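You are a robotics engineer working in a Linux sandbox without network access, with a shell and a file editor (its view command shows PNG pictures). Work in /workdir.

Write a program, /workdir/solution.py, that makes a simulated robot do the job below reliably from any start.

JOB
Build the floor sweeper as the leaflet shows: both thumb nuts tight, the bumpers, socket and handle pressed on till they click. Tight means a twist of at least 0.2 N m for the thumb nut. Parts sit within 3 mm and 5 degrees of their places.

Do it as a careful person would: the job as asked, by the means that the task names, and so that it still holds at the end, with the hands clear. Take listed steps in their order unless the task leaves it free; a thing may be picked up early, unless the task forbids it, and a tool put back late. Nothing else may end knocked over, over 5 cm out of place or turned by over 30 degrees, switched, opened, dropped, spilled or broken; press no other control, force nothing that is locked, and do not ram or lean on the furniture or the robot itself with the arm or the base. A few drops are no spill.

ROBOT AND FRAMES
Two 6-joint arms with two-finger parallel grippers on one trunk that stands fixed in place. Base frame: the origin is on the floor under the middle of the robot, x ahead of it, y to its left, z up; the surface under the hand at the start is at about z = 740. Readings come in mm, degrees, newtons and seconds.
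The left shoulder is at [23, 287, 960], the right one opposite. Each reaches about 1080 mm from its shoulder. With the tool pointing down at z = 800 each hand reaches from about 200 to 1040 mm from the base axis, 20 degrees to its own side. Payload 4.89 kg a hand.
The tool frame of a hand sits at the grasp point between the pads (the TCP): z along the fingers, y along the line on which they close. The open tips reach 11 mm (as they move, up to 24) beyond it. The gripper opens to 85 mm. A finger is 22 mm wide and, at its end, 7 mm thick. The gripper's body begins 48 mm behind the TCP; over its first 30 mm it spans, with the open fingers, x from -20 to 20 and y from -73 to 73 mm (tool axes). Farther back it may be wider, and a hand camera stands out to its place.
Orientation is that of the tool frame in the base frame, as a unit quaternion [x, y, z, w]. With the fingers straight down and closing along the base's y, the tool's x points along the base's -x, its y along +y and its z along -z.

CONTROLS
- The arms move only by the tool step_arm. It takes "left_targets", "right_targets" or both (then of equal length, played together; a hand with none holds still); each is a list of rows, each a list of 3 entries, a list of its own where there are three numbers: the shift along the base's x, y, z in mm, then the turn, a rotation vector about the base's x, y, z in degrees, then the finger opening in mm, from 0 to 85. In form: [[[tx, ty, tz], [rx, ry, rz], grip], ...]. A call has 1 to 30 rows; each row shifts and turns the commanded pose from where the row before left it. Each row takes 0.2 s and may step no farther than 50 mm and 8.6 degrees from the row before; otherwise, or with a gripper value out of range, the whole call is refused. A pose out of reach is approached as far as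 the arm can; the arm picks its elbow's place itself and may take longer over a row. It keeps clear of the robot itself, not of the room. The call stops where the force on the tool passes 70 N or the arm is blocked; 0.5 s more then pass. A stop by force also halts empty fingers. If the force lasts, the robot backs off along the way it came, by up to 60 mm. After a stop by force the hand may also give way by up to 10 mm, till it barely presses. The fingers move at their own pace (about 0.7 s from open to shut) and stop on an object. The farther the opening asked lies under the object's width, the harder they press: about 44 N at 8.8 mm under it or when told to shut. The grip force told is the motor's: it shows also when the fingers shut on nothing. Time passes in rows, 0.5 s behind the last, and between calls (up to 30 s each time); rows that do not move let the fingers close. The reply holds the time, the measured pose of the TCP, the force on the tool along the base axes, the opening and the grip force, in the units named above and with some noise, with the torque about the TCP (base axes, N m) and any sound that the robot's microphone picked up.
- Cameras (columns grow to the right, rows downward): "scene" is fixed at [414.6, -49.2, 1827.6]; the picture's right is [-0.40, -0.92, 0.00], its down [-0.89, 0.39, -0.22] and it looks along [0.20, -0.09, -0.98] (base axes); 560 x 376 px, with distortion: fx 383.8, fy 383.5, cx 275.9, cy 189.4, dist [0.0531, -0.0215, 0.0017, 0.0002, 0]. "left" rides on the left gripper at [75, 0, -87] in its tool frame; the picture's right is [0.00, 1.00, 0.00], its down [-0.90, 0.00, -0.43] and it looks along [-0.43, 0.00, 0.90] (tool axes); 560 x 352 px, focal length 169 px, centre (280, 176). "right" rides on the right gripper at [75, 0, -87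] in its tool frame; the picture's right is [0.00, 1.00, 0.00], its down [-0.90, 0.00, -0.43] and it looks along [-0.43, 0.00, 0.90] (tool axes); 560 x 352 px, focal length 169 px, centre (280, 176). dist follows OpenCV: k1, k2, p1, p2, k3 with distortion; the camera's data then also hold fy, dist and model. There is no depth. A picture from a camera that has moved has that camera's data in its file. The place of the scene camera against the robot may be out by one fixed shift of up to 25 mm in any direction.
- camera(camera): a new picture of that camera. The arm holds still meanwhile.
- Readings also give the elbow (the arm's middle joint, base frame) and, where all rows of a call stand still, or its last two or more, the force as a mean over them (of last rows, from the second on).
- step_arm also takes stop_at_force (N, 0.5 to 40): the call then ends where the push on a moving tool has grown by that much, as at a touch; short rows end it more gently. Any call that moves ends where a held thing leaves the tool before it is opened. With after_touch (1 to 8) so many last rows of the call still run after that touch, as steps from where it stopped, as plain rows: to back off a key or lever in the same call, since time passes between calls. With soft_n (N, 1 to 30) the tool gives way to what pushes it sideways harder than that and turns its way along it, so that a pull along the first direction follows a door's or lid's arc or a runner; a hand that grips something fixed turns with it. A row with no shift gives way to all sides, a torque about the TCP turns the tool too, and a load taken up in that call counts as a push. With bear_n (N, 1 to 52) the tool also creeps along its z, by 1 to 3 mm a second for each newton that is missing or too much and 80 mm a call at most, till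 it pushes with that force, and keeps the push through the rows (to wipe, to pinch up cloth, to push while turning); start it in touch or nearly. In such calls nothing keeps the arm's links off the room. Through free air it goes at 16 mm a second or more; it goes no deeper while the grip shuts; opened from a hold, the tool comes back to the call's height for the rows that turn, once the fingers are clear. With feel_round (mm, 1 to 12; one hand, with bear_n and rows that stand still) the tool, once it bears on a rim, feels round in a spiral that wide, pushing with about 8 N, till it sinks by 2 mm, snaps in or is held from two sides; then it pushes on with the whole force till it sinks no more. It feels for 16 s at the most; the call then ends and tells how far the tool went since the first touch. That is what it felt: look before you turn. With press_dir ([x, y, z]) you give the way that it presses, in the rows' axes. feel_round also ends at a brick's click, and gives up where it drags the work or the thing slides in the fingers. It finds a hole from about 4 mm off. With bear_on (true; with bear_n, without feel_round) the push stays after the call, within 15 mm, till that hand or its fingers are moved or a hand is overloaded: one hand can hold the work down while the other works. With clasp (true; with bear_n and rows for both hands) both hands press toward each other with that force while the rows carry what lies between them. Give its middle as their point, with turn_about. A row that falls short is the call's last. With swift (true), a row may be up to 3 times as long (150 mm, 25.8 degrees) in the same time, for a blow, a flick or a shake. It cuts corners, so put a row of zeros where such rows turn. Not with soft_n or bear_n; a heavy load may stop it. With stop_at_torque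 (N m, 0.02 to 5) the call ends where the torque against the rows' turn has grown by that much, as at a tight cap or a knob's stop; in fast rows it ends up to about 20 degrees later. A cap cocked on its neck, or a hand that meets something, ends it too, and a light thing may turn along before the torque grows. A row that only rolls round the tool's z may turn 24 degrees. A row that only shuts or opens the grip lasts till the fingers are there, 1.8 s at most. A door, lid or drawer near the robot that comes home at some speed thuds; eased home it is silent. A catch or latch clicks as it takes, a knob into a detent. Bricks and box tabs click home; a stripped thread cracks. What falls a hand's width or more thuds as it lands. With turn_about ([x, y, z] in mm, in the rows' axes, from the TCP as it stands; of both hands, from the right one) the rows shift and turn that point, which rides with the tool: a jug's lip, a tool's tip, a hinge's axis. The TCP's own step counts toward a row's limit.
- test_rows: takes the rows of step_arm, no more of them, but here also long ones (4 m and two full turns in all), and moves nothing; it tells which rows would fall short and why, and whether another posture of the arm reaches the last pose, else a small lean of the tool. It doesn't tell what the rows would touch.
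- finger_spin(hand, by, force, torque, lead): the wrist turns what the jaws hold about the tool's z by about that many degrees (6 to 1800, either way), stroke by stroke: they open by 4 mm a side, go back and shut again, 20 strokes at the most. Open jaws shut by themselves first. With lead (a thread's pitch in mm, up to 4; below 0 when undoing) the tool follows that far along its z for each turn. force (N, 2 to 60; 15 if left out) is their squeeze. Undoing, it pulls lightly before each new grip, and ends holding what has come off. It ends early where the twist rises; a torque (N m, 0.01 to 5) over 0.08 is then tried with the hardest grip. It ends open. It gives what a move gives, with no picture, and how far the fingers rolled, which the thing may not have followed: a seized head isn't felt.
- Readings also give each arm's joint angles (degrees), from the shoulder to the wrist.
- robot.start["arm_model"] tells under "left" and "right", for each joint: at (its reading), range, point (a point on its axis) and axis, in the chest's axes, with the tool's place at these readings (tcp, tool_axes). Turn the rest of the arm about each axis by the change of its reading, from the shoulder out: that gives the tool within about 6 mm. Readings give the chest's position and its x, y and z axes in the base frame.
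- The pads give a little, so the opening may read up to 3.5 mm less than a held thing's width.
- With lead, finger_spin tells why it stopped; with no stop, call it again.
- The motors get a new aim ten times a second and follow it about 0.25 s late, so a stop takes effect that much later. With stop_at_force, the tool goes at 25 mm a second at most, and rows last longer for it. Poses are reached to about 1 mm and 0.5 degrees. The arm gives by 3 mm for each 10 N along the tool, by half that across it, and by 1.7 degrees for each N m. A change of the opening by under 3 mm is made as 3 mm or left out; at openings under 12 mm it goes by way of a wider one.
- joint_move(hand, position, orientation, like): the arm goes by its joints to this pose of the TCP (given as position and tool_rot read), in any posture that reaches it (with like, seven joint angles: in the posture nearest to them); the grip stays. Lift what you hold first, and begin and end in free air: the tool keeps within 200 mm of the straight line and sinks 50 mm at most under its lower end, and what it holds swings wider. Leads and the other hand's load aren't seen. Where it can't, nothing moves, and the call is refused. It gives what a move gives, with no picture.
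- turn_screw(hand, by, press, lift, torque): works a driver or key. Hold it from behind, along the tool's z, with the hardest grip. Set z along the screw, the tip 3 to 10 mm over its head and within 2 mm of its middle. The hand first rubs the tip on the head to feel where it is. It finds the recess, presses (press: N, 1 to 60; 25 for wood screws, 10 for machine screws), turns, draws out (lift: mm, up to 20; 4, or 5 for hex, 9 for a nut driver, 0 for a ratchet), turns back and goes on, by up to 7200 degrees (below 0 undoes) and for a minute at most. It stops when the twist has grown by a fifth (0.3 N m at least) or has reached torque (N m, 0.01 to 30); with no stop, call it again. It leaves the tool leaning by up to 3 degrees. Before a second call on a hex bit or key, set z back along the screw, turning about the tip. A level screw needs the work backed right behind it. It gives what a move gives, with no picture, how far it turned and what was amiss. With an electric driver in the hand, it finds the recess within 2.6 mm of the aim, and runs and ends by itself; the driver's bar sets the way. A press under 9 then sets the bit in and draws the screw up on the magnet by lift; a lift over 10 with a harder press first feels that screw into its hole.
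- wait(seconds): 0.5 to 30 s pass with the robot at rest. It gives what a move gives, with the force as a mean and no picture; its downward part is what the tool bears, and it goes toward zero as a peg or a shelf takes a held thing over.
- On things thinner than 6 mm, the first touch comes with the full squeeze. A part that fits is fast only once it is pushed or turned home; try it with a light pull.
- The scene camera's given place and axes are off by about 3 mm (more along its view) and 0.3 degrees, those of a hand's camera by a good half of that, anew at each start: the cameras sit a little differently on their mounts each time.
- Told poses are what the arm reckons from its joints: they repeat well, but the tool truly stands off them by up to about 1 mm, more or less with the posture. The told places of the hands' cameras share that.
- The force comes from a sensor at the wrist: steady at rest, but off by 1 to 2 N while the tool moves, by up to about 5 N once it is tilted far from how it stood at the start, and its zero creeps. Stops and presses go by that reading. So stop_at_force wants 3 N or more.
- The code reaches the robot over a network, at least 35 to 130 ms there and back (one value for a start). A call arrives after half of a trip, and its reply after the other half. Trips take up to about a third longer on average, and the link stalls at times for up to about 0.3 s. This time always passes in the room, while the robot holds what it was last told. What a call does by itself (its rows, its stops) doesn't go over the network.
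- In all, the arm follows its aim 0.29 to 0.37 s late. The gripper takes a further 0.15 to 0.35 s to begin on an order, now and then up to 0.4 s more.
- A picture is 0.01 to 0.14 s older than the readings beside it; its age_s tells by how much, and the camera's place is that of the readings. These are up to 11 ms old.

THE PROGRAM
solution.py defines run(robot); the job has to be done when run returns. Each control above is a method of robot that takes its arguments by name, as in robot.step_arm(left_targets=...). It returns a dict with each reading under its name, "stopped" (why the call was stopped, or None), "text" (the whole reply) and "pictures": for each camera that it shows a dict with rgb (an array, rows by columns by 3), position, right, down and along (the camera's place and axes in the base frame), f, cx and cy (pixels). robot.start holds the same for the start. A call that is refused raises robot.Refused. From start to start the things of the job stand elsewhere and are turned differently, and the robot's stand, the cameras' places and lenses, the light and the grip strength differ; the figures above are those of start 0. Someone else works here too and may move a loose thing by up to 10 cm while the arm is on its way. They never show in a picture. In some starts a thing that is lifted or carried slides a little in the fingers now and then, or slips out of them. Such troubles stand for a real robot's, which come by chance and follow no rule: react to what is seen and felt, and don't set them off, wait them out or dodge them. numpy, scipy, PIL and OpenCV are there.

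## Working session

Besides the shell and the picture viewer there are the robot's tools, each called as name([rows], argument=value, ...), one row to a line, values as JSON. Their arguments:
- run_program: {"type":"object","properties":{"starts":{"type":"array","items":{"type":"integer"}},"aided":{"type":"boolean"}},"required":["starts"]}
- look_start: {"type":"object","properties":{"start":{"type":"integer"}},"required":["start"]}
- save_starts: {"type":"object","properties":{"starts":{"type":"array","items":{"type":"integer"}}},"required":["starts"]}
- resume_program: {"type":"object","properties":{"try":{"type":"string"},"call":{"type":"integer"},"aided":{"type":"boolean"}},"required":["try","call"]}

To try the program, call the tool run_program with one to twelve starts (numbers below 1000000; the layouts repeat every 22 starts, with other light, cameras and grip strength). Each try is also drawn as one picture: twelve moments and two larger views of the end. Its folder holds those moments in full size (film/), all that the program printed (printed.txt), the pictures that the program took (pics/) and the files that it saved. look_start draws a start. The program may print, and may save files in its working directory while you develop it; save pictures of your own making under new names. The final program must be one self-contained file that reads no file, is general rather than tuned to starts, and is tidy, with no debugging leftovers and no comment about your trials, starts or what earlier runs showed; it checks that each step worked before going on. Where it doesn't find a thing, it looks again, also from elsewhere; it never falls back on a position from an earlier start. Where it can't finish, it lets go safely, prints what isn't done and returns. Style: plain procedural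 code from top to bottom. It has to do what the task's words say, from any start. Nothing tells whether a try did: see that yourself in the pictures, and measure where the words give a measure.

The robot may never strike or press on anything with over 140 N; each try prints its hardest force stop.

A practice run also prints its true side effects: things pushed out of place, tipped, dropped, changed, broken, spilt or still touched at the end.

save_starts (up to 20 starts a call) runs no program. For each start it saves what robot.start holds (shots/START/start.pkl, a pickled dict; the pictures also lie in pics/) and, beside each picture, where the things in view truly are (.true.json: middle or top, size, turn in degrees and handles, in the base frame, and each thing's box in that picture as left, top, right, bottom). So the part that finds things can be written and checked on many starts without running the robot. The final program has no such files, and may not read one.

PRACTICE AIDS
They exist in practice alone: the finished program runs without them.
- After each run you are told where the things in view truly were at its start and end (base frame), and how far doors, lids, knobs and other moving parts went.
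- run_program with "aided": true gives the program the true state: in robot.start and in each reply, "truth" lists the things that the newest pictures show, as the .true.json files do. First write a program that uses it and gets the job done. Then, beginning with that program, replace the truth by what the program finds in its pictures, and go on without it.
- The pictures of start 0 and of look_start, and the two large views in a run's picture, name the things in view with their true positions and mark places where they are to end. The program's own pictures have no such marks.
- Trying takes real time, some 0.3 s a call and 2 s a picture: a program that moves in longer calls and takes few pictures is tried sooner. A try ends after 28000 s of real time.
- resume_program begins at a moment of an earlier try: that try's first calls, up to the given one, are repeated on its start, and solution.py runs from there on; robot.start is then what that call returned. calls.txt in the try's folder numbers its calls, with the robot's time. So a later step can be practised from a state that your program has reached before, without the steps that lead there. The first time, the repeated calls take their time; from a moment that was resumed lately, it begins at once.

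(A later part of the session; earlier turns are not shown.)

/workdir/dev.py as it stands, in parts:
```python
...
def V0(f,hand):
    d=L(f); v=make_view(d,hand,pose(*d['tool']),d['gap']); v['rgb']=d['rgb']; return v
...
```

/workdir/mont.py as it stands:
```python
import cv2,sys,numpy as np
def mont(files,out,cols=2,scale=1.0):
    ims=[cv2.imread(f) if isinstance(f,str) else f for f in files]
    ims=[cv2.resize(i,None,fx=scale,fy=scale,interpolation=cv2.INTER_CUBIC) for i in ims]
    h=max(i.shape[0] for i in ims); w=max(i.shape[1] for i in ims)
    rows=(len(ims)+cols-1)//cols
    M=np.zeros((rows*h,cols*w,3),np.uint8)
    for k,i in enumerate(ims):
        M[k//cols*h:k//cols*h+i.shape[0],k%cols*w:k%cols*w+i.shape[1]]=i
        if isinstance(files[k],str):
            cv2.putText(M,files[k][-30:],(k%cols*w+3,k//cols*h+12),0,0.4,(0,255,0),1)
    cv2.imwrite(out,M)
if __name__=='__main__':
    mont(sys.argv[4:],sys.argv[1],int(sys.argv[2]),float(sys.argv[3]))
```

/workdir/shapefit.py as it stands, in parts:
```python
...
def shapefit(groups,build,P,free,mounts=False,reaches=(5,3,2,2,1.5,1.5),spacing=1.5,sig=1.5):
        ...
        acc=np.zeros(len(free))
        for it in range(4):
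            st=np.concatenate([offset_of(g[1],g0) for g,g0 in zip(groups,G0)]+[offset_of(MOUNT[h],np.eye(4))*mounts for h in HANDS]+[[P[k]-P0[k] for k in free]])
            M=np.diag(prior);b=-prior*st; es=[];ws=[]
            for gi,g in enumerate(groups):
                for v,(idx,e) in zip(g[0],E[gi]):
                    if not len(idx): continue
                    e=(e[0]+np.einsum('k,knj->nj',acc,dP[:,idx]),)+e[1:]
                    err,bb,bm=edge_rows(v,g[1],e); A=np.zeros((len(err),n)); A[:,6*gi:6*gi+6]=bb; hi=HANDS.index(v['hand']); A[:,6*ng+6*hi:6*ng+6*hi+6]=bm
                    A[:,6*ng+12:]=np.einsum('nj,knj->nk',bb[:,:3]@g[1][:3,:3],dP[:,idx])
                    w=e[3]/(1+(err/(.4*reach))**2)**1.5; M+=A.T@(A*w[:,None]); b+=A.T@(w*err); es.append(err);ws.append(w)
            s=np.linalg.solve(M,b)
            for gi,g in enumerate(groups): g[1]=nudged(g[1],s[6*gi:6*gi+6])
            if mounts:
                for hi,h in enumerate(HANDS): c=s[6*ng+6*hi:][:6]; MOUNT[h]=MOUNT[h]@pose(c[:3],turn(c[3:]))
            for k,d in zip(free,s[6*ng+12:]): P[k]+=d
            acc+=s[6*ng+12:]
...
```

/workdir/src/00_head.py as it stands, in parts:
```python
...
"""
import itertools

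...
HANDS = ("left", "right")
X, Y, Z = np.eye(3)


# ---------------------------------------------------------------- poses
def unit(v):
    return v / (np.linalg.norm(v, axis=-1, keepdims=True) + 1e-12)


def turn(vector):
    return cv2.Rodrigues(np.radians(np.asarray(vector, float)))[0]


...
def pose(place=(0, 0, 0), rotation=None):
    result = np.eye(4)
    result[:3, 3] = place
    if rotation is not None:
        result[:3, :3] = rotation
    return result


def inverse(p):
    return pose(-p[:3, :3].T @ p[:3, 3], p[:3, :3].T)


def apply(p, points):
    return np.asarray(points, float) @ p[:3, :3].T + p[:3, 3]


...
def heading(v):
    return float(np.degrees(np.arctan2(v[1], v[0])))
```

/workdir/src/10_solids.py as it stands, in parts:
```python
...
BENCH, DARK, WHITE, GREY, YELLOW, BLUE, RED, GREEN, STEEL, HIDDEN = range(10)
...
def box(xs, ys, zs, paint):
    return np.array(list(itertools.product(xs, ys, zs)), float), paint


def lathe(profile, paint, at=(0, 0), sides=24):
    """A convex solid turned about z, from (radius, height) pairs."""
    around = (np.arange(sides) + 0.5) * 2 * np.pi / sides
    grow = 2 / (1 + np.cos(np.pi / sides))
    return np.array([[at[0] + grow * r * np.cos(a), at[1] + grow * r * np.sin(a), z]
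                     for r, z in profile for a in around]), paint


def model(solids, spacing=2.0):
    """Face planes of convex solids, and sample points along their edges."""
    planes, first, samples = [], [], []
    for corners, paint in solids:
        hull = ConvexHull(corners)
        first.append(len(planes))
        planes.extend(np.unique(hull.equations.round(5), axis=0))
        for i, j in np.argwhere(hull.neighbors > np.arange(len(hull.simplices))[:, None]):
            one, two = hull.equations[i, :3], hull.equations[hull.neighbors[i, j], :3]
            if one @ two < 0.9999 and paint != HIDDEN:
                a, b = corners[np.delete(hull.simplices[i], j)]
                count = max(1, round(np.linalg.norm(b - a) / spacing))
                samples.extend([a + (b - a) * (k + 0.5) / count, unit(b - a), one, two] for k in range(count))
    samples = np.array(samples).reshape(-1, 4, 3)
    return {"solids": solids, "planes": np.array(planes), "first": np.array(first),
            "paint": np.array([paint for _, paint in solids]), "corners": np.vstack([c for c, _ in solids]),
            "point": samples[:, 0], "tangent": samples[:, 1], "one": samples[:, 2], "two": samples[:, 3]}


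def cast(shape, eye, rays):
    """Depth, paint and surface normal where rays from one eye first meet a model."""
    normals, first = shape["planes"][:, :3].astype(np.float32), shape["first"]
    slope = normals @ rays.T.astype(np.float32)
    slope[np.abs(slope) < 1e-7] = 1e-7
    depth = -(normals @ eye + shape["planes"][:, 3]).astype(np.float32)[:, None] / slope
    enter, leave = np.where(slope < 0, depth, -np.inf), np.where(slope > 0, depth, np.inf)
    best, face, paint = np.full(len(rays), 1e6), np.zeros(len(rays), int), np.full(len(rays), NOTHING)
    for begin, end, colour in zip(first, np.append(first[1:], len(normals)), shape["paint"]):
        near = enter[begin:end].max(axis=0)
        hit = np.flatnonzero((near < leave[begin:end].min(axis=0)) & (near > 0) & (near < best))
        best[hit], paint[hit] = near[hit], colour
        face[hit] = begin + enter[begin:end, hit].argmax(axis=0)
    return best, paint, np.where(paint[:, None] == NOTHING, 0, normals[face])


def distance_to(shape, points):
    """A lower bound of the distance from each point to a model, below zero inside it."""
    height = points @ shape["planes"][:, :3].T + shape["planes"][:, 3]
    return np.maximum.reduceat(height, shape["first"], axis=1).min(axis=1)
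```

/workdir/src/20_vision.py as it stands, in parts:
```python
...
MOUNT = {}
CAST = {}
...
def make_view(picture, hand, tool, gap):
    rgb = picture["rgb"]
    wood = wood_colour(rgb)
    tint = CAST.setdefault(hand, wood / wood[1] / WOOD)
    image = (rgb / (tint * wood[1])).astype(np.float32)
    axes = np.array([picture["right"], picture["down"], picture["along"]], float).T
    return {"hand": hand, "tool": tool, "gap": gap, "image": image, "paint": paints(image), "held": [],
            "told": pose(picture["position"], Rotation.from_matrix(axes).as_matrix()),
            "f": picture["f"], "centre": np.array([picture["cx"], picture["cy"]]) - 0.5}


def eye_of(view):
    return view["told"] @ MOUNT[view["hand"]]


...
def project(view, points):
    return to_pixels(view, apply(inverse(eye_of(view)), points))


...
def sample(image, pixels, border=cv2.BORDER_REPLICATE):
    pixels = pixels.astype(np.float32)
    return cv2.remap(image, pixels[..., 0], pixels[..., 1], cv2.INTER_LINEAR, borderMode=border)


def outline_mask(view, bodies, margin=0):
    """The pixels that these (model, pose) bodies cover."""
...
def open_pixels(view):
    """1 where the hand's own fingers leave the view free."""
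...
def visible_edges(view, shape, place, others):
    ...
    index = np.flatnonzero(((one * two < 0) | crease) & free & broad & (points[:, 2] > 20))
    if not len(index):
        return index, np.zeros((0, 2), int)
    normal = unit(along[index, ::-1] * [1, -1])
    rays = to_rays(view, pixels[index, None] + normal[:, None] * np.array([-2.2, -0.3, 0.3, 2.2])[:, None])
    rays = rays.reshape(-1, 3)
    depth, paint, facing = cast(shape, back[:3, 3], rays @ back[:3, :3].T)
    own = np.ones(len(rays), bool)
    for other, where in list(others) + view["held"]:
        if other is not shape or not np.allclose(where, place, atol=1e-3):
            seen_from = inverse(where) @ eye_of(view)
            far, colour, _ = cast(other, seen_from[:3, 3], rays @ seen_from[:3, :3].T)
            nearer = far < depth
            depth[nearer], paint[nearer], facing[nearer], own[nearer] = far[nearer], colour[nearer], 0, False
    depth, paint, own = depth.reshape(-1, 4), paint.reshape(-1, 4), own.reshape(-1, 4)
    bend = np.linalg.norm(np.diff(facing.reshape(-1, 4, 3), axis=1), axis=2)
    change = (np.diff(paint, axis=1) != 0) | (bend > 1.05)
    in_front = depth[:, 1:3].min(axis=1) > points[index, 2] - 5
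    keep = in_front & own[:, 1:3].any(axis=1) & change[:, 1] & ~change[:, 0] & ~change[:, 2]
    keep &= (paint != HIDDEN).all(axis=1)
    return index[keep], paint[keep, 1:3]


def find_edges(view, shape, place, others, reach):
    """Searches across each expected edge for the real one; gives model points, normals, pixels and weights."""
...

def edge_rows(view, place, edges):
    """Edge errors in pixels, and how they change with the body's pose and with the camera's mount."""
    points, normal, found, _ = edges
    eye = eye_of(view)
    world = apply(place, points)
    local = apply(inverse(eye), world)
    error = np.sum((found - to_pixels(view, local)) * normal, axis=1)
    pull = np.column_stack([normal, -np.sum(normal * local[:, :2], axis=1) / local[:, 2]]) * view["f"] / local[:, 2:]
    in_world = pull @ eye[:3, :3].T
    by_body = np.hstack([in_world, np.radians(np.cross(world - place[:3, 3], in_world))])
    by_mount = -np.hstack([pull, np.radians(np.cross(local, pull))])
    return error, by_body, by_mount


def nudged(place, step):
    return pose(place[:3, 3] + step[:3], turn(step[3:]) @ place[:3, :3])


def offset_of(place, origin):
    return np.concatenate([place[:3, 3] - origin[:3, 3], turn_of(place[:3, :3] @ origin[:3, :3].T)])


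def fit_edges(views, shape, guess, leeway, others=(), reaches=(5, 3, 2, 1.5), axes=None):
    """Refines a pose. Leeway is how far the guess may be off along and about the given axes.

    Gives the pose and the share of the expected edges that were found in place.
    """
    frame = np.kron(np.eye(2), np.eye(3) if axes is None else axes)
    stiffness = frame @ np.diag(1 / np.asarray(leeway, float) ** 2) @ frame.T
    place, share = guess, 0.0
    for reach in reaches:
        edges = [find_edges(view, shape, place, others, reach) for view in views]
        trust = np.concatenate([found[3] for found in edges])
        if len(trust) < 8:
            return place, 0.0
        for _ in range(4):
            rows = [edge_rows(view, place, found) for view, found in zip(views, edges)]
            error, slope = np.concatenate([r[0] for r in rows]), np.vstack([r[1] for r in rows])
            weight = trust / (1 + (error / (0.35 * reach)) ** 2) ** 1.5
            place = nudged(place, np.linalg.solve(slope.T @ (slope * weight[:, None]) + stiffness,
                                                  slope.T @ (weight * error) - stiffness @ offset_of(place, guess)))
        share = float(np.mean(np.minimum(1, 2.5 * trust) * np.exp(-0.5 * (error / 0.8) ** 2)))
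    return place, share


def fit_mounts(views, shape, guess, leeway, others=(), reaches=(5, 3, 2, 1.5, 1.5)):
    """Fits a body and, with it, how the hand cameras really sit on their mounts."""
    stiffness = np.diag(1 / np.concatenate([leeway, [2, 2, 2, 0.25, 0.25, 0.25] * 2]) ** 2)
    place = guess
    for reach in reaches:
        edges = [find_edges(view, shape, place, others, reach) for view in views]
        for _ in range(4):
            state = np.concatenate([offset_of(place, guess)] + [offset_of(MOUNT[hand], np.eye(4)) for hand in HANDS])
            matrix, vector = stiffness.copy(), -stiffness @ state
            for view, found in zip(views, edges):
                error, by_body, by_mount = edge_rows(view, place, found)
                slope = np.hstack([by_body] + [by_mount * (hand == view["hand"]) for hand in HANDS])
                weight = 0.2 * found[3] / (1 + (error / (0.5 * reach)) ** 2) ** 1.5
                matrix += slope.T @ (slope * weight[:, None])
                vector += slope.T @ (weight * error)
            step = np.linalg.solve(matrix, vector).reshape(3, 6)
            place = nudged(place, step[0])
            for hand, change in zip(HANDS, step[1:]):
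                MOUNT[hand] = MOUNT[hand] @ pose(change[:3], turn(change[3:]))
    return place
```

View /workdir/v/a.png

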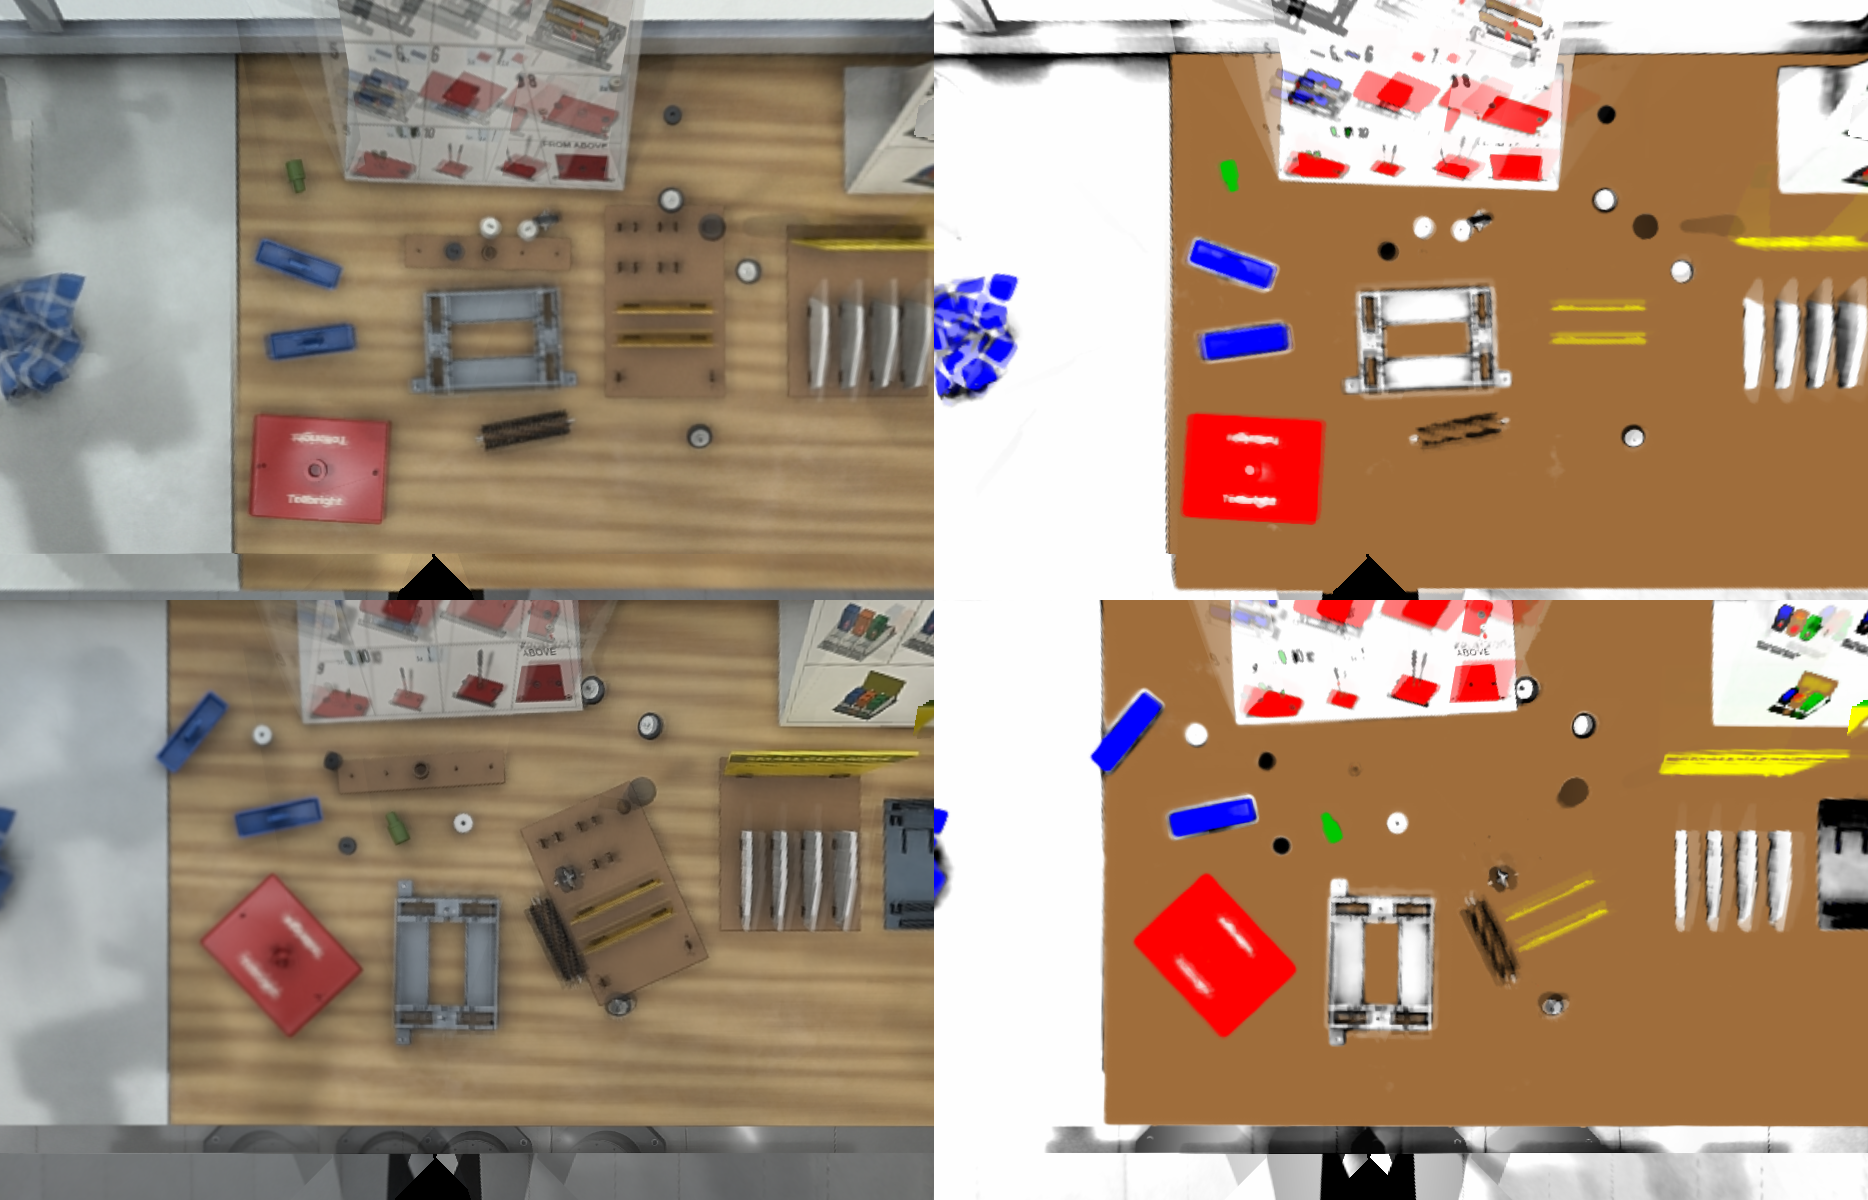

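```bash
cd /workdir; python3 - <<'E'
s=open('src/10_solids.py').read()
a=s.index('def model(');b=s.index('def cast(')
s=s[:a]+'''def model(solids, spacing=2.0):
    """The face planes of convex solids, with sample points along their edges and on their skin."""
    planes, first, edges, facets = [], [], [], []
    for corners, paint in solids:
        hull = ConvexHull(corners)
        first.append(len(planes))
        planes.extend(np.unique(hull.equations.round(5), axis=0))
        facets.extend((corners[three], plane[:3], paint) for three, plane in zip(hull.simplices, hull.equations))
        for i, j in np.argwhere(hull.neighbors > np.arange(len(hull.simplices))[:, None]):
            one, two = hull.equations[i, :3], hull.equations[hull.neighbors[i, j], :3]
            if one @ two < 0.9999 and paint != HIDDEN:
                a, b = corners[np.delete(hull.simplices[i], j)]
                count = max(1, round(np.linalg.norm(b - a) / spacing))
                edges.extend([a + (b - a) * (k + 0.5) / count, unit(b - a), one, two] for k in range(count))
    edges, corners = np.array(edges).reshape(-1, 4, 3), np.vstack([c for c, _ in solids])
    middle = (corners.min(axis=0) + corners.max(axis=0)) / 2
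    shape = {"solids": solids, "planes": np.array(planes), "first": np.array(first), "corners": corners,
             "paint": np.array([paint for _, paint in solids]), "middle": middle,
             "radius": np.linalg.norm(corners - middle, axis=1).max(),
             "point": edges[:, 0], "tangent": edges[:, 1], "one": edges[:, 2], "two": edges[:, 3]}
    triangles, normals, colours = (np.array(column) for column in zip(*facets))
    area = np.linalg.norm(np.cross(triangles[:, 1] - triangles[:, 0], triangles[:, 2] - triangles[:, 0]), axis=1)
    chosen = RANDOM.choice(len(area), 1500, p=area / area.sum())
    skin = np.einsum("nk,nkj->nj", RANDOM.dirichlet([1, 1, 1], len(chosen)), triangles[chosen])
    outside = np.flatnonzero(distance_to(shape, skin + 0.03 * normals[chosen]) > 0)[:400]
    shape.update(skin=skin[outside], skin_normal=normals[chosen[outside]], skin_paint=colours[chosen[outside]])
    return shape


'''+s[b:]
open('src/10_solids.py','w').write(s)
s=open('src/00_head.py').read()
s=s.replace('X, Y, Z = np.eye(3)\n','X, Y, Z = np.eye(3)\nRANDOM = np.random.default_rng(1)\n')
open('src/00_head.py','w').write(s)
s=open('src/20_vision.py').read()
s=s.replace("def edge_rows(view, place, edges):","def edge_rows(view, place, edges, pivot):").replace("np.cross(world - place[:3, 3], in_world)","np.cross(world - pivot[:3, 3], in_world)")
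a=s.index('def fit_edges(');b=s.index('def fit_mounts(')
s=s[:a]+'''def fit_edges(views, shape, guess, leeway, others=(), reaches=(5, 3, 2, 1.5), pivot=None):
    """Refines a pose. Leeway is how far the guess may be off along and about the axes of the pivot.

    Gives the pose and the share of the expected edges that were found in place.
    """
    origin = pose(apply(guess, shape["middle"])) if pivot is None else pivot
    axes = np.kron(np.eye(2), origin[:3, :3])
    stiffness = axes @ np.diag(1 / np.asarray(leeway, float) ** 2) @ axes.T
    pivot, place, share = origin, guess, 0.0
    for reach in reaches:
        edges = [find_edges(view, shape, place, others, reach) for view in views]
        trust = np.concatenate([found[3] for found in edges] + [[]])
        if len(trust) < 8:
            return place, 0.0
        for _ in range(4):
            rows = [edge_rows(view, place, found, pivot) for view, found in zip(views, edges)]
            error, slope = np.concatenate([r[0] for r in rows]), np.vstack([r[1] for r in rows])
            weight = trust / (1 + (error / (0.4 * reach)) ** 2) ** 1.5
            pivot = nudged(pivot, np.linalg.solve(slope.T @ (slope * weight[:, None]) + stiffness,
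                                                  slope.T @ (weight * error) - stiffness @ offset_of(pivot, origin)))
            place = pivot @ inverse(origin) @ guess
        share = float(np.mean(np.minimum(1, 4 * trust) * np.exp(-0.5 * (error / 0.8) ** 2)))
    return place, share


'''+s[b:]
s=s.replace("[2, 2, 2, 0.25, 0.25, 0.25]","[1.2, 1.2, 4, 0.2, 0.2, 0.2]").replace("edge_rows(view, place, found)\n                slope","edge_rows(view, place, found, place)\n                slope")
s=s.replace('''    for other, where in list(others) + view["held"]:
        if other is not shape or not np.allclose(where, place, atol=1e-3):
            seen_from = inverse(where) @ eye_of(view)
            far, colour, _ = cast(other, seen_from[:3, 3], rays @ seen_from[:3, :3].T)
            nearer = far < depth
            depth[nearer], paint[nearer], facing[nearer], own[nearer] = far[nearer], colour[nearer], 0, False
''','''    for other, where in others:
        seen_from = inverse(where) @ eye_of(view)
        ways = rays @ seen_from[:3, :3].T
        miss = np.linalg.norm(np.cross(unit(ways), other["middle"] - seen_from[:3, 3]), axis=1)
        near = np.flatnonzero(miss < other["radius"])
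        if len(near):
            far, colour, _ = cast(other, seen_from[:3, 3], ways[near])
            nearer = far < depth[near]
            near = near[nearer]
            depth[near], paint[near], facing[near], own[near] = far[nearer], colour[nearer], 0, False
''').replace(', "held": [],',',')
s+='''def paint_table(view, others):
    """For each pixel and paint: 1 where it shows, -1 where it doesn't, little where that tells nothing."""
    table = np.zeros(view["image"].shape[:2] + (10,), np.float32)
    table[..., :8] = 2 * view["paint"] - 1
    for paint in range(1, 8):
        alike = {paint, GREY} if paint in (DARK, WHITE) else {paint}
        explained = outline_mask(view, [body for body in others if alike & set(body[0]["paint"])], 1)
        table[explained, paint] = np.minimum(table[explained, paint], 0.15)
    return table * open_pixels(view)[..., None]


def paint_score(views, tables, shape, places, count):
    """For each pose, how much of the model's visible skin lies on pixels of its own paint."""
    score, seen = np.zeros(len(places)), np.full(len(places), 1e-6)
    for view, table in zip(views, tables):
        local = (inverse(eye_of(view)) @ places).astype(np.float32)
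        points = local[:, :3, :3] @ shape["skin"][:count].T.astype(np.float32) + local[:, :3, 3:]
        normals = local[:, :3, :3] @ shape["skin_normal"][:count].T.astype(np.float32)
        facing = np.maximum(0, -np.sum(points * normals, axis=1) / np.linalg.norm(points, axis=1))
        scale = view["f"] / np.maximum(points[:, 2], 1)
        column = np.clip(points[:, 0] * scale + view["centre"][0] + 0.5, 0, table.shape[1] - 1).astype(int)
        row = np.clip(points[:, 1] * scale + view["centre"][1] + 0.5, 0, table.shape[0] - 1).astype(int)
        value = table[row, column, shape["skin_paint"][:count]]
        score += np.sum(facing * value, axis=1)
        seen += np.sum(facing * (value != 0), axis=1)
    return score, score / seen


def jostled(places, pivots, spread):
    """Poses moved at random along and about the axes of their pivots."""
    noise = RANDOM.normal(size=(len(places), 6)) * spread
    moves = np.tile(np.eye(4), (len(places), 1, 1))
    moves[:, :3, 3], moves[:, :3, :3] = noise[:, :3], Rotation.from_rotvec(noise[:, 3:], degrees=True).as_matrix()
    return pivots @ moves @ np.linalg.inv(pivots) @ places


def search_pose(views, tables, shape, places, leeway, others, pivot=None, tries=5):
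    """Climbs from the best of many guesses, first by paint and then by edges; gives a pose and its merit."""
    places = places[np.argsort(-paint_score(views, tables, shape, places, 100)[0])]
    best = (places[0], 0.0)
    for _ in range(tries):
        place = places[0]
        differs = np.linalg.norm(places[:, :3, 2] - place[:3, 2], axis=1) > 0.4
        differs |= np.linalg.norm(places[:, :3, 3] - place[:3, 3], axis=1) > 6
        if shape["radius"] > 60:
            differs |= places[:, :3, 0] @ place[:3, 0] < 0.9
        for scale in (1, 0.7, 0.5, 0.35, 0.2, 0.12):
            centre = pose(apply(place, shape["middle"])) if pivot is None else pivot
            near = jostled(np.tile(place, (50, 1, 1)), centre, np.multiply(leeway, scale))
            near[0] = place
            place = near[np.argmax(paint_score(views, tables, shape, near, 400)[0])]
        place, share = fit_edges(views, shape, place, leeway, others, (4, 2.5, 1.5), pivot)
        merit = share * (0.5 + 0.5 * paint_score(views, tables, shape, place[None], 400)[1][0])
        if merit > best[1]:
            best = (place, merit)
        places = places[differs]
        if not len(places):
            break
    return best


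'''
open('src/20_vision.py','w').write(s)
s=open('shapefit.py').read().replace("edge_rows(v,g[1],e)","edge_rows(v,g[1],e,g[1])");open('shapefit.py','w').write(s)
E
cat > src/15_parts.py <<'E'
# ---------------------------------------------------------------- the parts

STUD_X, STUD_TOP, WALL_TOP = 85.6, 57.0, 26.6
PIN_X, PIN_Y, PIN_TOP, EAR_TOP = 116.0, -64.0, 21.0, 9.0
COVER_TOP, BOSS_TOP = 16.0, 35.0
HANDLE_LENGTH = 209.0


def chassis_solids():
    """The chassis: x along the roller, the ears toward -y, z from the bench."""
    solids, wall = [], (5, WALL_TOP)
    for s in (-1, 1):
        inner, outer = (s * 65.9, s * 74.1), (s * 93.7, s * 99)
        solids += [box((-99, 99), (s * 71, s * 75), wall, GREY),
                   box((-66, 66), (s * 27.3, s * 71), (5, 7), GREY),
                   box((-66, 66), (s * 27.3, s * 29.5), (5, 12.8), GREY),
                   box((s * 74.1, s * 93.7), (-17, 17), wall, GREY),
                   box((s * 99, s * 124), (-74.8, -53.5), (5, EAR_TOP), GREY),
                   box(outer, (-71, 71), (5, 17), GREY),
                   box(outer, (-36.2, 36.2), wall, GREY),
                   box(inner, (-22.3, 22.3), (5, 16.5), GREY),
                   lathe([(2.9, WALL_TOP), (2.9, STUD_TOP - 1), (2.1, STUD_TOP)], STEEL, (s * STUD_X, 0), 10),
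                   lathe([(2.5, EAR_TOP), (2.5, PIN_TOP)], STEEL, (s * PIN_X, PIN_Y), 10)]
        for t in (-1, 1):
            solids += [box(outer, (t * 43.8, t * 71), wall, GREY),
                       box(inner, (t * 43.8, t * 71), wall, GREY),
                       box(inner, (t * 27.8, t * 36.2), wall, GREY),
                       box(inner, (t * 27.8, t * 71), (5, 17), GREY),
                       box(inner, (t * 4.1, t * 22.3), wall, GREY)]
    return solids


def pan_solids():
    solids = [box((-61.5, 61.5), (-16, 16), (0, 2), BLUE), box((-15.7, 15.7), (-3, 3), (2, 32), BLUE)]
    levels = ((61.5, 16.0, 0), (63.7, 18.2, 20))
    for s in (-1, 1):
        solids.append((np.array([[t * x, s * (y - inset), z] for x, y, z in levels
                                 for t in (-1, 1) for inset in (0, 2.2)]), BLUE))
        solids.append((np.array([[s * (x - inset), t * y, z] for x, y, z in levels
                                 for t in (-1, 1) for inset in (0, 2.2)]), BLUE))
    return solids


def rack_solids():
    """The board that holds the combs and the handle: x from the first comb toward the second."""
    solids = [box((-84, 201), (-90, 90), (0, 8), BENCH), lathe([(10.5, 8), (10.5, 30)], BENCH, (166, -66), 12)]
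    forks = [(-60, y) for y in (-70, 70)] + [(x, y) for x in (107, 167) for y in (-17, 6, 44, 67)]
    return solids + [box((x - 7, x + 7), (y - 2.5, y + 2.5), (8, 33), BENCH) for x, y in forks]


SHAPES = {
    "chassis": model(chassis_solids(), 3.0),
    "roller": model([lathe([(18.2, -62), (18.2, 62)], DARK), lathe([(2.7, -73.4), (2.7, 73.4)], STEEL, sides=10)]),
    "wheel": model([lathe([(17, -6.2), (19, -4.3), (19, 4.3), (17, 6.2)], DARK),
                    lathe([(13.4, -6.3), (13.4, 6.3)], WHITE), lathe([(6.5, -8.4), (6.5, 8.4)], WHITE, sides=12),
                    lathe([(2.75, -14.7), (2.75, 14.7)], STEEL, sides=10)]),
    "comb": model([box((-71.5, 71.5), (-1.55, 1.55), (-13, 13), YELLOW)]),
    "pan": model(pan_solids()),
    "cover": model([box((-98.6, 98.6), (-74.6, 74.6), (0, COVER_TOP), RED),
                    lathe([(15.7, 1), (15.7, BOSS_TOP)], RED), lathe([(9.6, 1), (9.6, BOSS_TOP + 0.1)], STEEL)]
                   + [lathe([(4, 1), (4, COVER_TOP + 0.1)], STEEL, (s * STUD_X, 0), 12) for s in (-1, 1)], 2.5),
    "nut": model([lathe([(13.4, -3.5), (13.4, 7.5)], DARK), lathe([(8, -7.5), (8, 0)], DARK),
                  lathe([(2.9, -7.6), (2.9, 7.6)], STEEL, sides=12)]),
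    "bumper": model([lathe([(13.6, -7), (13.6, 7)], WHITE), lathe([(3.1, -7.1), (3.1, 7.1)], STEEL, sides=12)]),
    "socket": model([lathe([(12.1, -5), (12.1, 23)], GREEN), lathe([(6.9, -23), (7.9, -21.5), (7.9, 0)], GREEN),
                     lathe([(8, 0), (8, 23.1)], STEEL)]),
    "handle": model([lathe([(9.8, 131), (10.8, 133), (10.8, 204), (7.8, HANDLE_LENGTH)], DARK),
                     lathe([(7, 0), (8, 1.5), (8, 140)], STEEL)]),
    "rack": model(rack_solids(), 4.0),
    "strip": model([box((-125, 125), (-23.5, 23.5), (0, 8), BENCH), lathe([(11, 8), (11, 20)], BENCH, sides=12)]
                   + [lathe([(2.2, 8), (2.2, 17)], BENCH, (x, 0), 8) for x in (-104, -52, 52, 104)], 3.0),
}
ROUND = ("roller", "wheel", "nut", "bumper", "socket", "handle")
COUNTS = {"chassis": 1, "cover": 1, "pan": 2, "comb": 2, "handle": 1, "roller": 1, "socket": 1,
          "wheel": 4, "nut": 2, "bumper": 2}


def tip_of(gap):
    """How far the finger tips reach beyond the TCP: the fingers swing on links."""
    return float(np.sqrt(57.5 ** 2 - (gap / 2 - 5.5) ** 2) - 33.2)


@functools.cache
def fingers_model(gap):
    """The pads, links and palm in the tool frame."""
    half, tip = gap / 2, tip_of(gap)
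    solids = [box((-20, 20), (-36, 36), (-70, -52), HIDDEN), box((-34, 34), (-36, 36), (-90, -66), HIDDEN)]
    sections = ((11, [(half, tip), (half + 7.5, tip), (half, tip - 38), (half + 7.5, tip - 38)]),
                (8, [(half + 5, tip - 6), (half + 11, tip - 8), (half + 14, tip - 40), (half + 5, tip - 40)]),
                (19.5, [(half + 1, tip - 46), (half + 6, tip - 41), (half + 13, tip - 43), (half + 15, tip - 49),
                        (21, -66), (6, -66)]),
                (14, [(half + 8, tip - 43), (half + 29, tip - 47), (half + 33, tip - 55), (half / 2 + 50, -68),
                      (21, -68)]))
    for s, (wide, corners) in itertools.product((-1, 1), sections):
        solids.append((np.array([[x, s * y, z] for x in (-wide, wide) for y, z in corners]), HIDDEN))
    return model(solids)


E
sed -i 's/^import itertools/import functools\nimport itertools/' src/00_head.py
cat > src/30_world.py <<'E'
# ---------------------------------------------------------------- what lies on the bench

ROOM = {"bench": 740.0, "clutter": None}
THINGS = []
MAP_CORNER, MAP_SIZE, CELL = np.array([200.0, -900.0]), (500, 900), 2.0
VOXEL, TALLEST = 6.0, 330.0
FLAT = (6, 6, 0.3, 0.05, 0.05, 4)
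FREE = (4, 4, 4, 15, 15, 15)
LONG = (6, 6, 4, 5, 5, 5)
GOOD_FIT = 0.3


def things(kind, state=None):
    return [thing for thing in THINGS if thing["kind"] == kind and state in (None, thing["state"])]


def add_thing(kind, place):
    THINGS.append({"kind": kind, "shape": SHAPES[kind], "pose": place, "state": "loose"})
    return THINGS[-1]


def forget(thing):
    THINGS[:] = [other for other in THINGS if other is not thing]


def middle_of(thing):
    return apply(thing["pose"], thing["shape"]["middle"])


def bodies(*but):
    return [(thing["shape"], thing["pose"]) for thing in THINGS if not any(thing is other for other in but)]


def leeway_of(kind):
    return FLAT if kind == "chassis" else LONG if SHAPES[kind]["radius"] > 40 else FREE


def map_points(height, step=1):
    rows, columns = np.mgrid[:MAP_SIZE[0]:step, :MAP_SIZE[1]:step]
    return np.dstack([MAP_CORNER[0] + rows * CELL, MAP_CORNER[1] + columns * CELL,
                      np.full(rows.shape, ROOM["bench"] + height)])


def map_cells(points):
    return np.round((np.asarray(points)[..., :2] - MAP_CORNER) / CELL).astype(np.int32)


def disc(radius):
    return cv2.getStructuringElement(cv2.MORPH_ELLIPSE, (2 * round(radius / CELL) + 1,) * 2)


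def mosaic(views, layers, height):
    """One layer of each view, laid on a level plane; steep and near views count most."""
    points, total, weights = map_points(height), 0.0, 1e-9
    for view, layer in zip(views, layers):
        pixels, sight = project(view, points), eye_of(view)[:3, 3] - points
        far = np.linalg.norm(sight, axis=2)
        weight = sample(open_pixels(view), pixels, cv2.BORDER_CONSTANT) * (300 / far) ** 2
        weight *= np.maximum(sight[..., 2] / far - 0.5, 0) ** 3
        total, weights = total + weight * sample(layer.astype(np.float32), pixels), weights + weight
    return (total / weights).astype(np.float32)


def footprints(shapes, margin):
    mask = np.zeros(MAP_SIZE, np.uint8)
    for shape, place in shapes:
        cv2.fillConvexPoly(mask, cv2.convexHull(map_cells(apply(place, shape["corners"]))[:, ::-1].copy()), 1)
    return cv2.dilate(mask, disc(margin)) > 0


def best_views(views, point, count):
    """The numbers of the views that show a point best."""
    rated = []
    for number, view in enumerate(views):
        sight = eye_of(view)[:3, 3] - point
        if sample(open_pixels(view), project(view, point)[None, None], cv2.BORDER_CONSTANT)[0, 0] > 0.99:
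            rated.append((sight @ sight / max(sight[2], 1), number))
    return [number for _, number in sorted(rated)[:count]]


def resting_guesses(kind, spot, upright):
    """Poses in which a part may lie with its middle near a spot."""
    shape, count = SHAPES[kind], 2500
    if kind == "chassis" or upright:
        lean = np.zeros(count)
    elif kind in ("wheel", "nut", "bumper"):
        lean = RANDOM.uniform(0, 180 if kind == "nut" else 90, count) * (RANDOM.random(count) < 0.9)
    else:
        leans = {"cover": [0], "pan": [0, 0, 0, 90, 160], "comb": [0, 90], "socket": [0, 75, 90, 90, 90, 105, 180]}
        lean = RANDOM.choice(leans.get(kind, [90]), count)
    rotations = Rotation.from_euler("xz", np.column_stack([lean, RANDOM.uniform(0, 360, count)]), degrees=True)
    places = np.tile(np.eye(4), (count, 1, 1))
    places[:, :3, :3] = rotations.as_matrix()
    marked = shape["skin"][shape["skin_paint"] != STEEL]
    scatter = RANDOM.normal(size=(count, 3)) * (3 + 0.05 * shape["radius"])
    places[:, :3, 3] = spot - rotations.apply((marked.min(axis=0) + marked.max(axis=0)) / 2) + scatter
    raised = 0 if kind == "chassis" else RANDOM.uniform(0, support_height(spot) + 10, count)
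    places[:, 2, 3] = ROOM["bench"] - (places[:, 2, :3] @ shape["corners"].T).min(axis=1) + raised
    return places


def support_height(spot):
    """How high the chassis or the cover stands under a spot."""
    height = 0.0
    for thing in things("chassis") + things("cover"):
        if np.all(np.abs(apply(inverse(thing["pose"]), spot)[:2]) < (105, 80)):
            top = WALL_TOP if thing["kind"] == "chassis" else COVER_TOP
            height = max(height, thing["pose"][2, 3] + top - ROOM["bench"])
    return height


SIGNS = {"chassis": ((GREY,), 20, 45), "cover": ((RED,), 16, 45), "pan": ((BLUE,), 16, 22),
         "comb": ((YELLOW,), 24, 14), "handle": ((DARK,), 180, 10), "roller": ((DARK,), 22, 22),
         "socket": ((GREEN,), 18, 10), "wheel": ((DARK, WHITE), 20, 10), "nut": ((DARK,), 16, 8),
         "bumper": ((WHITE,), 16, 8)}


def likely_spots(views, tables, kind, height, count):
    """Where blobs of about a part's paint and size lie."""
    colours, _, size = SIGNS[kind]
    layers = [np.clip(table[..., list(colours)] + 1, 0, 2).sum(axis=2) / 2 * (table[..., colours[0]] != 0.15)
              for table in tables]
    plan = mosaic(views, layers, height)
    blobs = cv2.GaussianBlur(plan, (0, 0), size / CELL) - cv2.GaussianBlur(plan, (0, 0), 2 * size / CELL)
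    if "beyond" in ROOM:
        blobs[ROOM["beyond"]] = 0
    peaks = np.argwhere((blobs == cv2.dilate(blobs, disc(size))) & (blobs > 0.03))
    peaks = sorted(peaks, key=lambda cell: -blobs[tuple(cell)])[:count]
    return [np.append(MAP_CORNER + cell * CELL, ROOM["bench"] + height) for cell in peaks]


def find_parts(views, kinds):
    """Adds those parts of these kinds that are still missing and show in the views."""
    others = bodies()
    tables = [paint_table(view, others) for view in views]
    found = []
    for kind in kinds:
        missing = COUNTS[kind] - len(things(kind))
        for height in {"handle": (180, 12), "comb": (24, 4)}.get(kind, (SIGNS[kind][1],)) if missing else ():
            for spot in likely_spots(views, tables, kind, height, 2 * missing + 2):
                chosen = best_views(views, spot, 3)
                guesses = resting_guesses(kind, spot, height > 100)
                place, merit = search_pose([views[k] for k in chosen], [tables[k] for k in chosen], SHAPES[kind],
                                           guesses, leeway_of(kind), others, tries=3)
                found.append((merit, kind, place))
                log("  cand", kind, spot, place[:3, 3], place[:3, 2], round(merit, 2))
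    for merit, kind, place in sorted(found, key=lambda entry: -entry[0]):
        skin = apply(place, SHAPES[kind]["skin"])
        clash = [np.mean(distance_to(shape, apply(inverse(where), skin)) < 0) > 0.25
                 or np.mean(distance_to(SHAPES[kind], apply(inverse(place) @ where, shape["skin"])) < 0) > 0.25
                 for shape, where in bodies()]
        if merit > GOOD_FIT and len(things(kind)) < COUNTS[kind] and not any(clash):
            add_thing(kind, place)
            log("found", kind, place[:3, 3], place[:3, 2], round(merit, 2))


def find_all_parts(views):
    for kinds in (["chassis"], ["cover", "pan", "comb", "socket"], ["handle", "roller"], ["wheel", "nut", "bumper"]):
        if any(len(things(kind)) < COUNTS[kind] for kind in kinds):
            find_parts(views, kinds)


def shows_bench(views, height, step=1):
    """The map cells at a height through which some view sees the bare bench."""
    points, seen = map_points(height, step), False
    for view in views:
        if "bench" not in view:
            wood = ((view["paint"][..., BENCH] > 0.8) & (open_pixels(view) > 0)).astype(np.uint8)
            _, labels, stats, _ = cv2.connectedComponentsWithStats(cv2.erode(wood, np.ones((3, 3), np.uint8)))
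            view["bench"] = ((stats[labels, cv2.CC_STAT_AREA] > 400) & (labels > 0)).astype(np.float32)
        seen = seen | (sample(view["bench"], project(view, points), cv2.BORDER_CONSTANT) > 0.9)
    return seen


def map_bench(views):
    """Finds the wooden top, and the large foreign things on it among which no part can lie."""
    wood = shows_bench(views, 0).astype(np.uint8)
    _, labels, stats, _ = cv2.connectedComponentsWithStats(cv2.morphologyEx(wood, cv2.MORPH_OPEN, disc(10)))
    cells = np.argwhere(labels == 1 + np.argmax(stats[1:, cv2.CC_STAT_AREA]))
    top = np.zeros(MAP_SIZE, np.uint8)
    cv2.fillConvexPoly(top, cv2.boxPoints(cv2.minAreaRect(cells[:, ::-1].copy())).astype(np.int32), 1)
    ROOM["top"] = top > 0
    pale = mosaic(views, [view["paint"][..., WHITE] for view in views], 0) > 0.5
    pale = cv2.morphologyEx(ndimage.binary_fill_holes(pale).astype(np.uint8), cv2.MORPH_OPEN, disc(90))
    ROOM["beyond"] = (cv2.erode(pale, disc(16)) > 0) & ROOM["top"] | (cv2.dilate(top, disc(120)) == 0)


def map_clutter(views):
    """A distance field of all that is no part: what no view sees the bench through."""
    step = round(VOXEL / CELL)
    standing = (ROOM["top"] & ~footprints(bodies(), 10))[::step, ::step]
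    height = np.zeros(standing.shape)
    for level in np.arange(VOXEL, TALLEST, 2 * VOXEL):
        standing &= ~shows_bench(views, level, step)
        height[standing] = level + 2 * VOXEL
    top = ROOM["top"][::step, ::step]
    rows = np.flatnonzero(top.any(axis=1))
    beside = np.clip((ndimage.distance_transform_edt(~top) * VOXEL - 150) * 2.5, 0, TALLEST)
    beside[:(2 * rows[0] + rows[-1]) // 3] = 0
    rim = ndimage.distance_transform_edt(top) * VOXEL < 30
    height = np.where(rim, beside, height)
    height[rows[-1] + 3:] = 3 * TALLEST
    ROOM["height"] = height
    levels = np.arange(0, 2 * TALLEST, VOXEL)
    ROOM["clutter"] = ndimage.distance_transform_edt(levels >= height[..., None]).astype(np.float32) * VOXEL - VOXEL / 2


def find_racks(views):
    """Adds the two boards, whose forks and pegs the fingers have to miss."""
    combs, handles = things("comb"), things("handle")
    if len(combs) == 2 and handles:
        first, second = sorted(map(middle_of, combs), key=lambda at: -np.linalg.norm(at - middle_of(handles[0])))
        ahead = combs[0]["pose"][:3, 1] * np.sign(combs[0]["pose"][:3, 1] @ (second - first))
        guess = pose([*first[:2], ROOM["bench"]], turn(Z * heading(ahead)))
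        add_thing("rack", fit_edges(views, SHAPES["rack"], guess, (1, 2, 0.1, 0.02, 0.02, 0.5), bodies(), (2, 1.5))[0])
    images = [cv2.GaussianBlur(view["image"], (0, 0), 0.6) for view in views]
    redness = mosaic(views, [(i[..., 0] + i[..., 2] - 2 * i[..., 1]) / (i.sum(axis=2) + 0.1) for i in images], 8)
    light = np.log(mosaic(views, [i.sum(axis=2) for i in images], 12) + 0.1)
    bare = ROOM["top"] & ~footprints(bodies(), 4) & (mosaic(views, [v["paint"][..., BENCH] for v in views], 8) > 0.7)
    redness = np.clip((redness - np.median(redness[bare])) / 0.02, -1, 1) * bare
    spots = np.clip((cv2.GaussianBlur(light, (0, 0), 4) - light) / 0.15, -1, 1) * bare
    best = (-np.inf, None)
    for yaw in range(0, 180, 2):
        local = np.abs(np.dstack(np.mgrid[-70:71, -70:71]) * CELL @ turn(Z * yaw)[:2, :2])
        inside, around = (local < (125, 23.5)).all(axis=2), (local < (135, 33.5)).all(axis=2)
        around &= ~inside
        pegs = np.hypot(np.abs(local[..., 0] - 78) - 26, local[..., 1]) < 3
        ring = np.abs(np.linalg.norm(local, axis=2) - 8) < 3
        score = (cv2.filter2D(redness, -1, inside / inside.sum() - around / around.sum())
                 + cv2.filter2D(spots, -1, pegs / pegs.sum() + 0.5 * ring / ring.sum()))
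        cell = np.unravel_index(np.argmax(score), score.shape)
        if score[cell] > best[0]:
            best = (score[cell], pose([*(MAP_CORNER + np.multiply(cell, CELL)), ROOM["bench"]], turn(Z * yaw)))
    near = [views[k] for k in best_views(views, best[1][:3, 3], 4)]
    add_thing("strip", fit_edges(near, SHAPES["strip"], best[1], (2, 2, 0.1, 0.02, 0.02, 1), bodies(), (2, 1.5))[0])
    log("strip", best[0], THINGS[-1]["pose"][:3, 3])


E
cat >> dev.py <<'E'
def log(*a): print(*a)
def planimg(views,h=10):
    im=np.dstack([mosaic(views,[v['image'][...,k] for v in views],h) for k in(2,1,0)]); im=np.clip(im*125,0,255).astype('u1')
    if 'height' in ROOM:
        H=cv2.resize(ROOM['height'].astype('f'),None,fx=3,fy=3,interpolation=cv2.INTER_NEAREST)[1:501,:900]
        im[...,2]=np.where(H>0,np.clip(110+H/2.3,0,255),im[...,2]); im[...,1]=np.where(H>0,im[...,1]//2,im[...,1])
    if 'beyond' in ROOM: im[...,0]=np.where(ROOM['beyond'],220,im[...,0])
    S=1.3; im=cv2.resize(im,None,fx=S,fy=S)
    for t in THINGS:
        for c,_ in t['shape']['solids']:
            p=((apply(t['pose'],c)[:,:2]-MAP_CORNER)/CELL+.5)*S-.5
            cv2.polylines(im,[cv2.convexHull((p[:,::-1]*8).astype(np.int32))],True,{'nut':(255,0,255),'bumper':(255,255,0)}.get(t['kind'],(0,255,0)),1,cv2.LINE_8,3)
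    return np.ascontiguousarray(im[::-1,::-1][20:-50,130:-100])
E
cat > t3.py <<'E'
from dev import *
import dev
ims=[]
for s in (9,8):
    CAST.clear(); THINGS.clear(); ROOM.pop('beyond',0)
    vs=[V0(f,f.split('_')[-1][:-4]) for f in sorted(glob.glob(f'runs/005_start{s}/*sv*.pkl'))]
    for h in HANDS: MOUNT[h]=np.eye(4)
    out=[]; dev.log=lambda *a: out.append('%s%s %d,%d %.2f'%('*' if a[0]=='found' else '',a[1][:3],*a[-3][:2],a[-1])) if a[0]!='strip' else print(a)
    t=time.time(); map_bench(vs); t1=time.time(); find_all_parts(vs); t2=time.time(); map_clutter(vs); t3=time.time(); find_racks(vs); print(t1-t,t2-t1,t3-t2,time.time()-t3)
    print('; '.join(out))
    ims.append(planimg(vs))
mont(ims,'v/a.png',2)
E
python3 t3.py
```

```text
('strip', np.float32(1.7311034), array([772.35, -81.55, 740.01]))
1.40928053855896 29.26346254348755 1.8188881874084473 7.785645008087158
cha 183,-728 0.34; cha 167,-199 0.10; cha 163,183 0.12; cha 648,-879 0.37; *cha 648,-879 0.37; cov 449,170 0.70; cov 930,-231 0.04; cov 908,101 0.02; pan 625,180 0.67; pan 743,207 0.61; pan 1017,92 0.02; com 786,-667 0.68; com 787,-609 0.76; com 787,-622 0.62; com 645,-375 0.28; com 643,-327 0.25; com 694,-346 0.27; com 786,-678 0.59; com 785,-639 0.63; com 787,-621 0.81; com 646,-366 0.24; com 644,-346 0.37; com 694,-377 0.16; soc 883,206 0.53; soc 889,-774 0.16; soc 983,-836 0.01; soc 1144,-905 0.00; *com 787,-621 0.81; *cov 449,170 0.70; *pan 625,180 0.67; *com 785,-639 0.63; *pan 743,207 0.61; *soc 883,206 0.53; han 361,-452 0.19; han 364,-403 0.18; han 364,-274 0.16; han 350,435 0.13; han 669,-176 0.13; han 1027,-525 0.09; han 1146,-643 0.26; han 1034,-686 0.37; rol 1084,-720 0.28; rol 1085,-847 0.27; rol 1066,323 0.16; rol 733,-905 0.52; *rol 733,-905 0.52; *han 1034,-686 0.37; whe 849,-355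 0.68; whe 745,-470 0.51; whe 495,-398 0.61; whe 810,-83 0.14; whe 807,-141 0.24; whe 777,-27 0.21; whe 982,-357 0.26; whe 820,-169 0.54; whe 879,-271 0.11; whe 583,-792 0.34; nut 772,-27 0.65; nut 975,-357 0.53; nut 258,-64 0.58; nut 820,-165 0.45; nut 573,-797 0.42; nut 883,-723 0.20; bum 850,-355 0.72; bum 745,-468 0.76; bum 806,-83 0.76; bum 804,-141 0.81; bum 493,-399 0.54; bum 600,-575 0.48; *bum 804,-141 0.81; *bum 745,-468 0.76; *whe 849,-355 0.68; *nut 772,-27 0.65; *whe 495,-398 0.61; *nut 258,-64 0.58; *whe 820,-169 0.54; *whe 583,-792 0.34
('strip', np.float32(1.681845), array([894.67,  17.98, 740.  ]))
1.235889196395874 31.265234231948853 1.6986463069915771 8.045843362808228
cha 745,-783 0.30; cha 282,-671 0.29; cha 732,-556 0.11; cha 1039,-594 0.18; *cha 745,-783 0.30; cov 616,228 0.86; cov 1036,-152 0.04; cov 1147,-130 0.06; cov 967,134 0.02; pan 958,374 0.70; pan 834,232 0.73; pan 1144,171 0.03; com 900,-562 0.62; com 899,-506 0.62; com 899,-549 0.65; com 674,-322 0.29; com 650,-276 0.29; com 686,-233 0.26; com 903,-600 0.56; com 901,-549 0.68; com 900,-540 0.62; com 678,-332 0.18; com 656,-277 0.29; com 722,-304 0.20; soc 808,55 0.71; soc 981,-665 0.36; soc 1145,-907 0.00; soc 992,-883 0.25; *cov 616,228 0.86; *pan 834,232 0.73; *soc 808,55 0.71; *pan 958,374 0.70; *com 901,-549 0.68; *com 899,-549 0.65; han 847,-658 0.18; han 837,-288 0.73; han 363,-450 0.15; han 376,473 0.09; han 653,-741 0.41; han 688,289 0.11; han 1016,-11 0.09; han 655,-891 0.53; rol 831,-819 0.50; rol 329,42 0.18; rol 346,-815 0.39; rol 321,-37 0.19; *han 837,-288 0.73; *rol 831,-819 0.50; whe 959,-324 0.75; whe 947,257 0.23; whe 542,-279 0.72; whe 815,-43 0.19; whe 781,135 0.28; whe 735,-199 0.68; whe 832,-689 0.48; whe 981,-885 0.33; whe 907,158 0.15; whe 1009,-237 0.66; nut 780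,129 0.68; nut 906,152 0.45; nut 838,-683 0.60; nut 1161,414 0.55; nut 305,54 0.14; nut 668,-712 0.65; bum 946,257 0.82; bum 814,-43 0.76; bum 958,-321 0.57; bum 716,42 0.54; bum 971,-898 0.48; bum 311,27 0.26; *bum 946,257 0.82; *bum 814,-43 0.76; *whe 959,-324 0.75; *whe 542,-279 0.72; *whe 735,-199 0.68; *nut 780,129 0.68; *whe 1009,-237 0.66; *nut 668,-712 0.65
```

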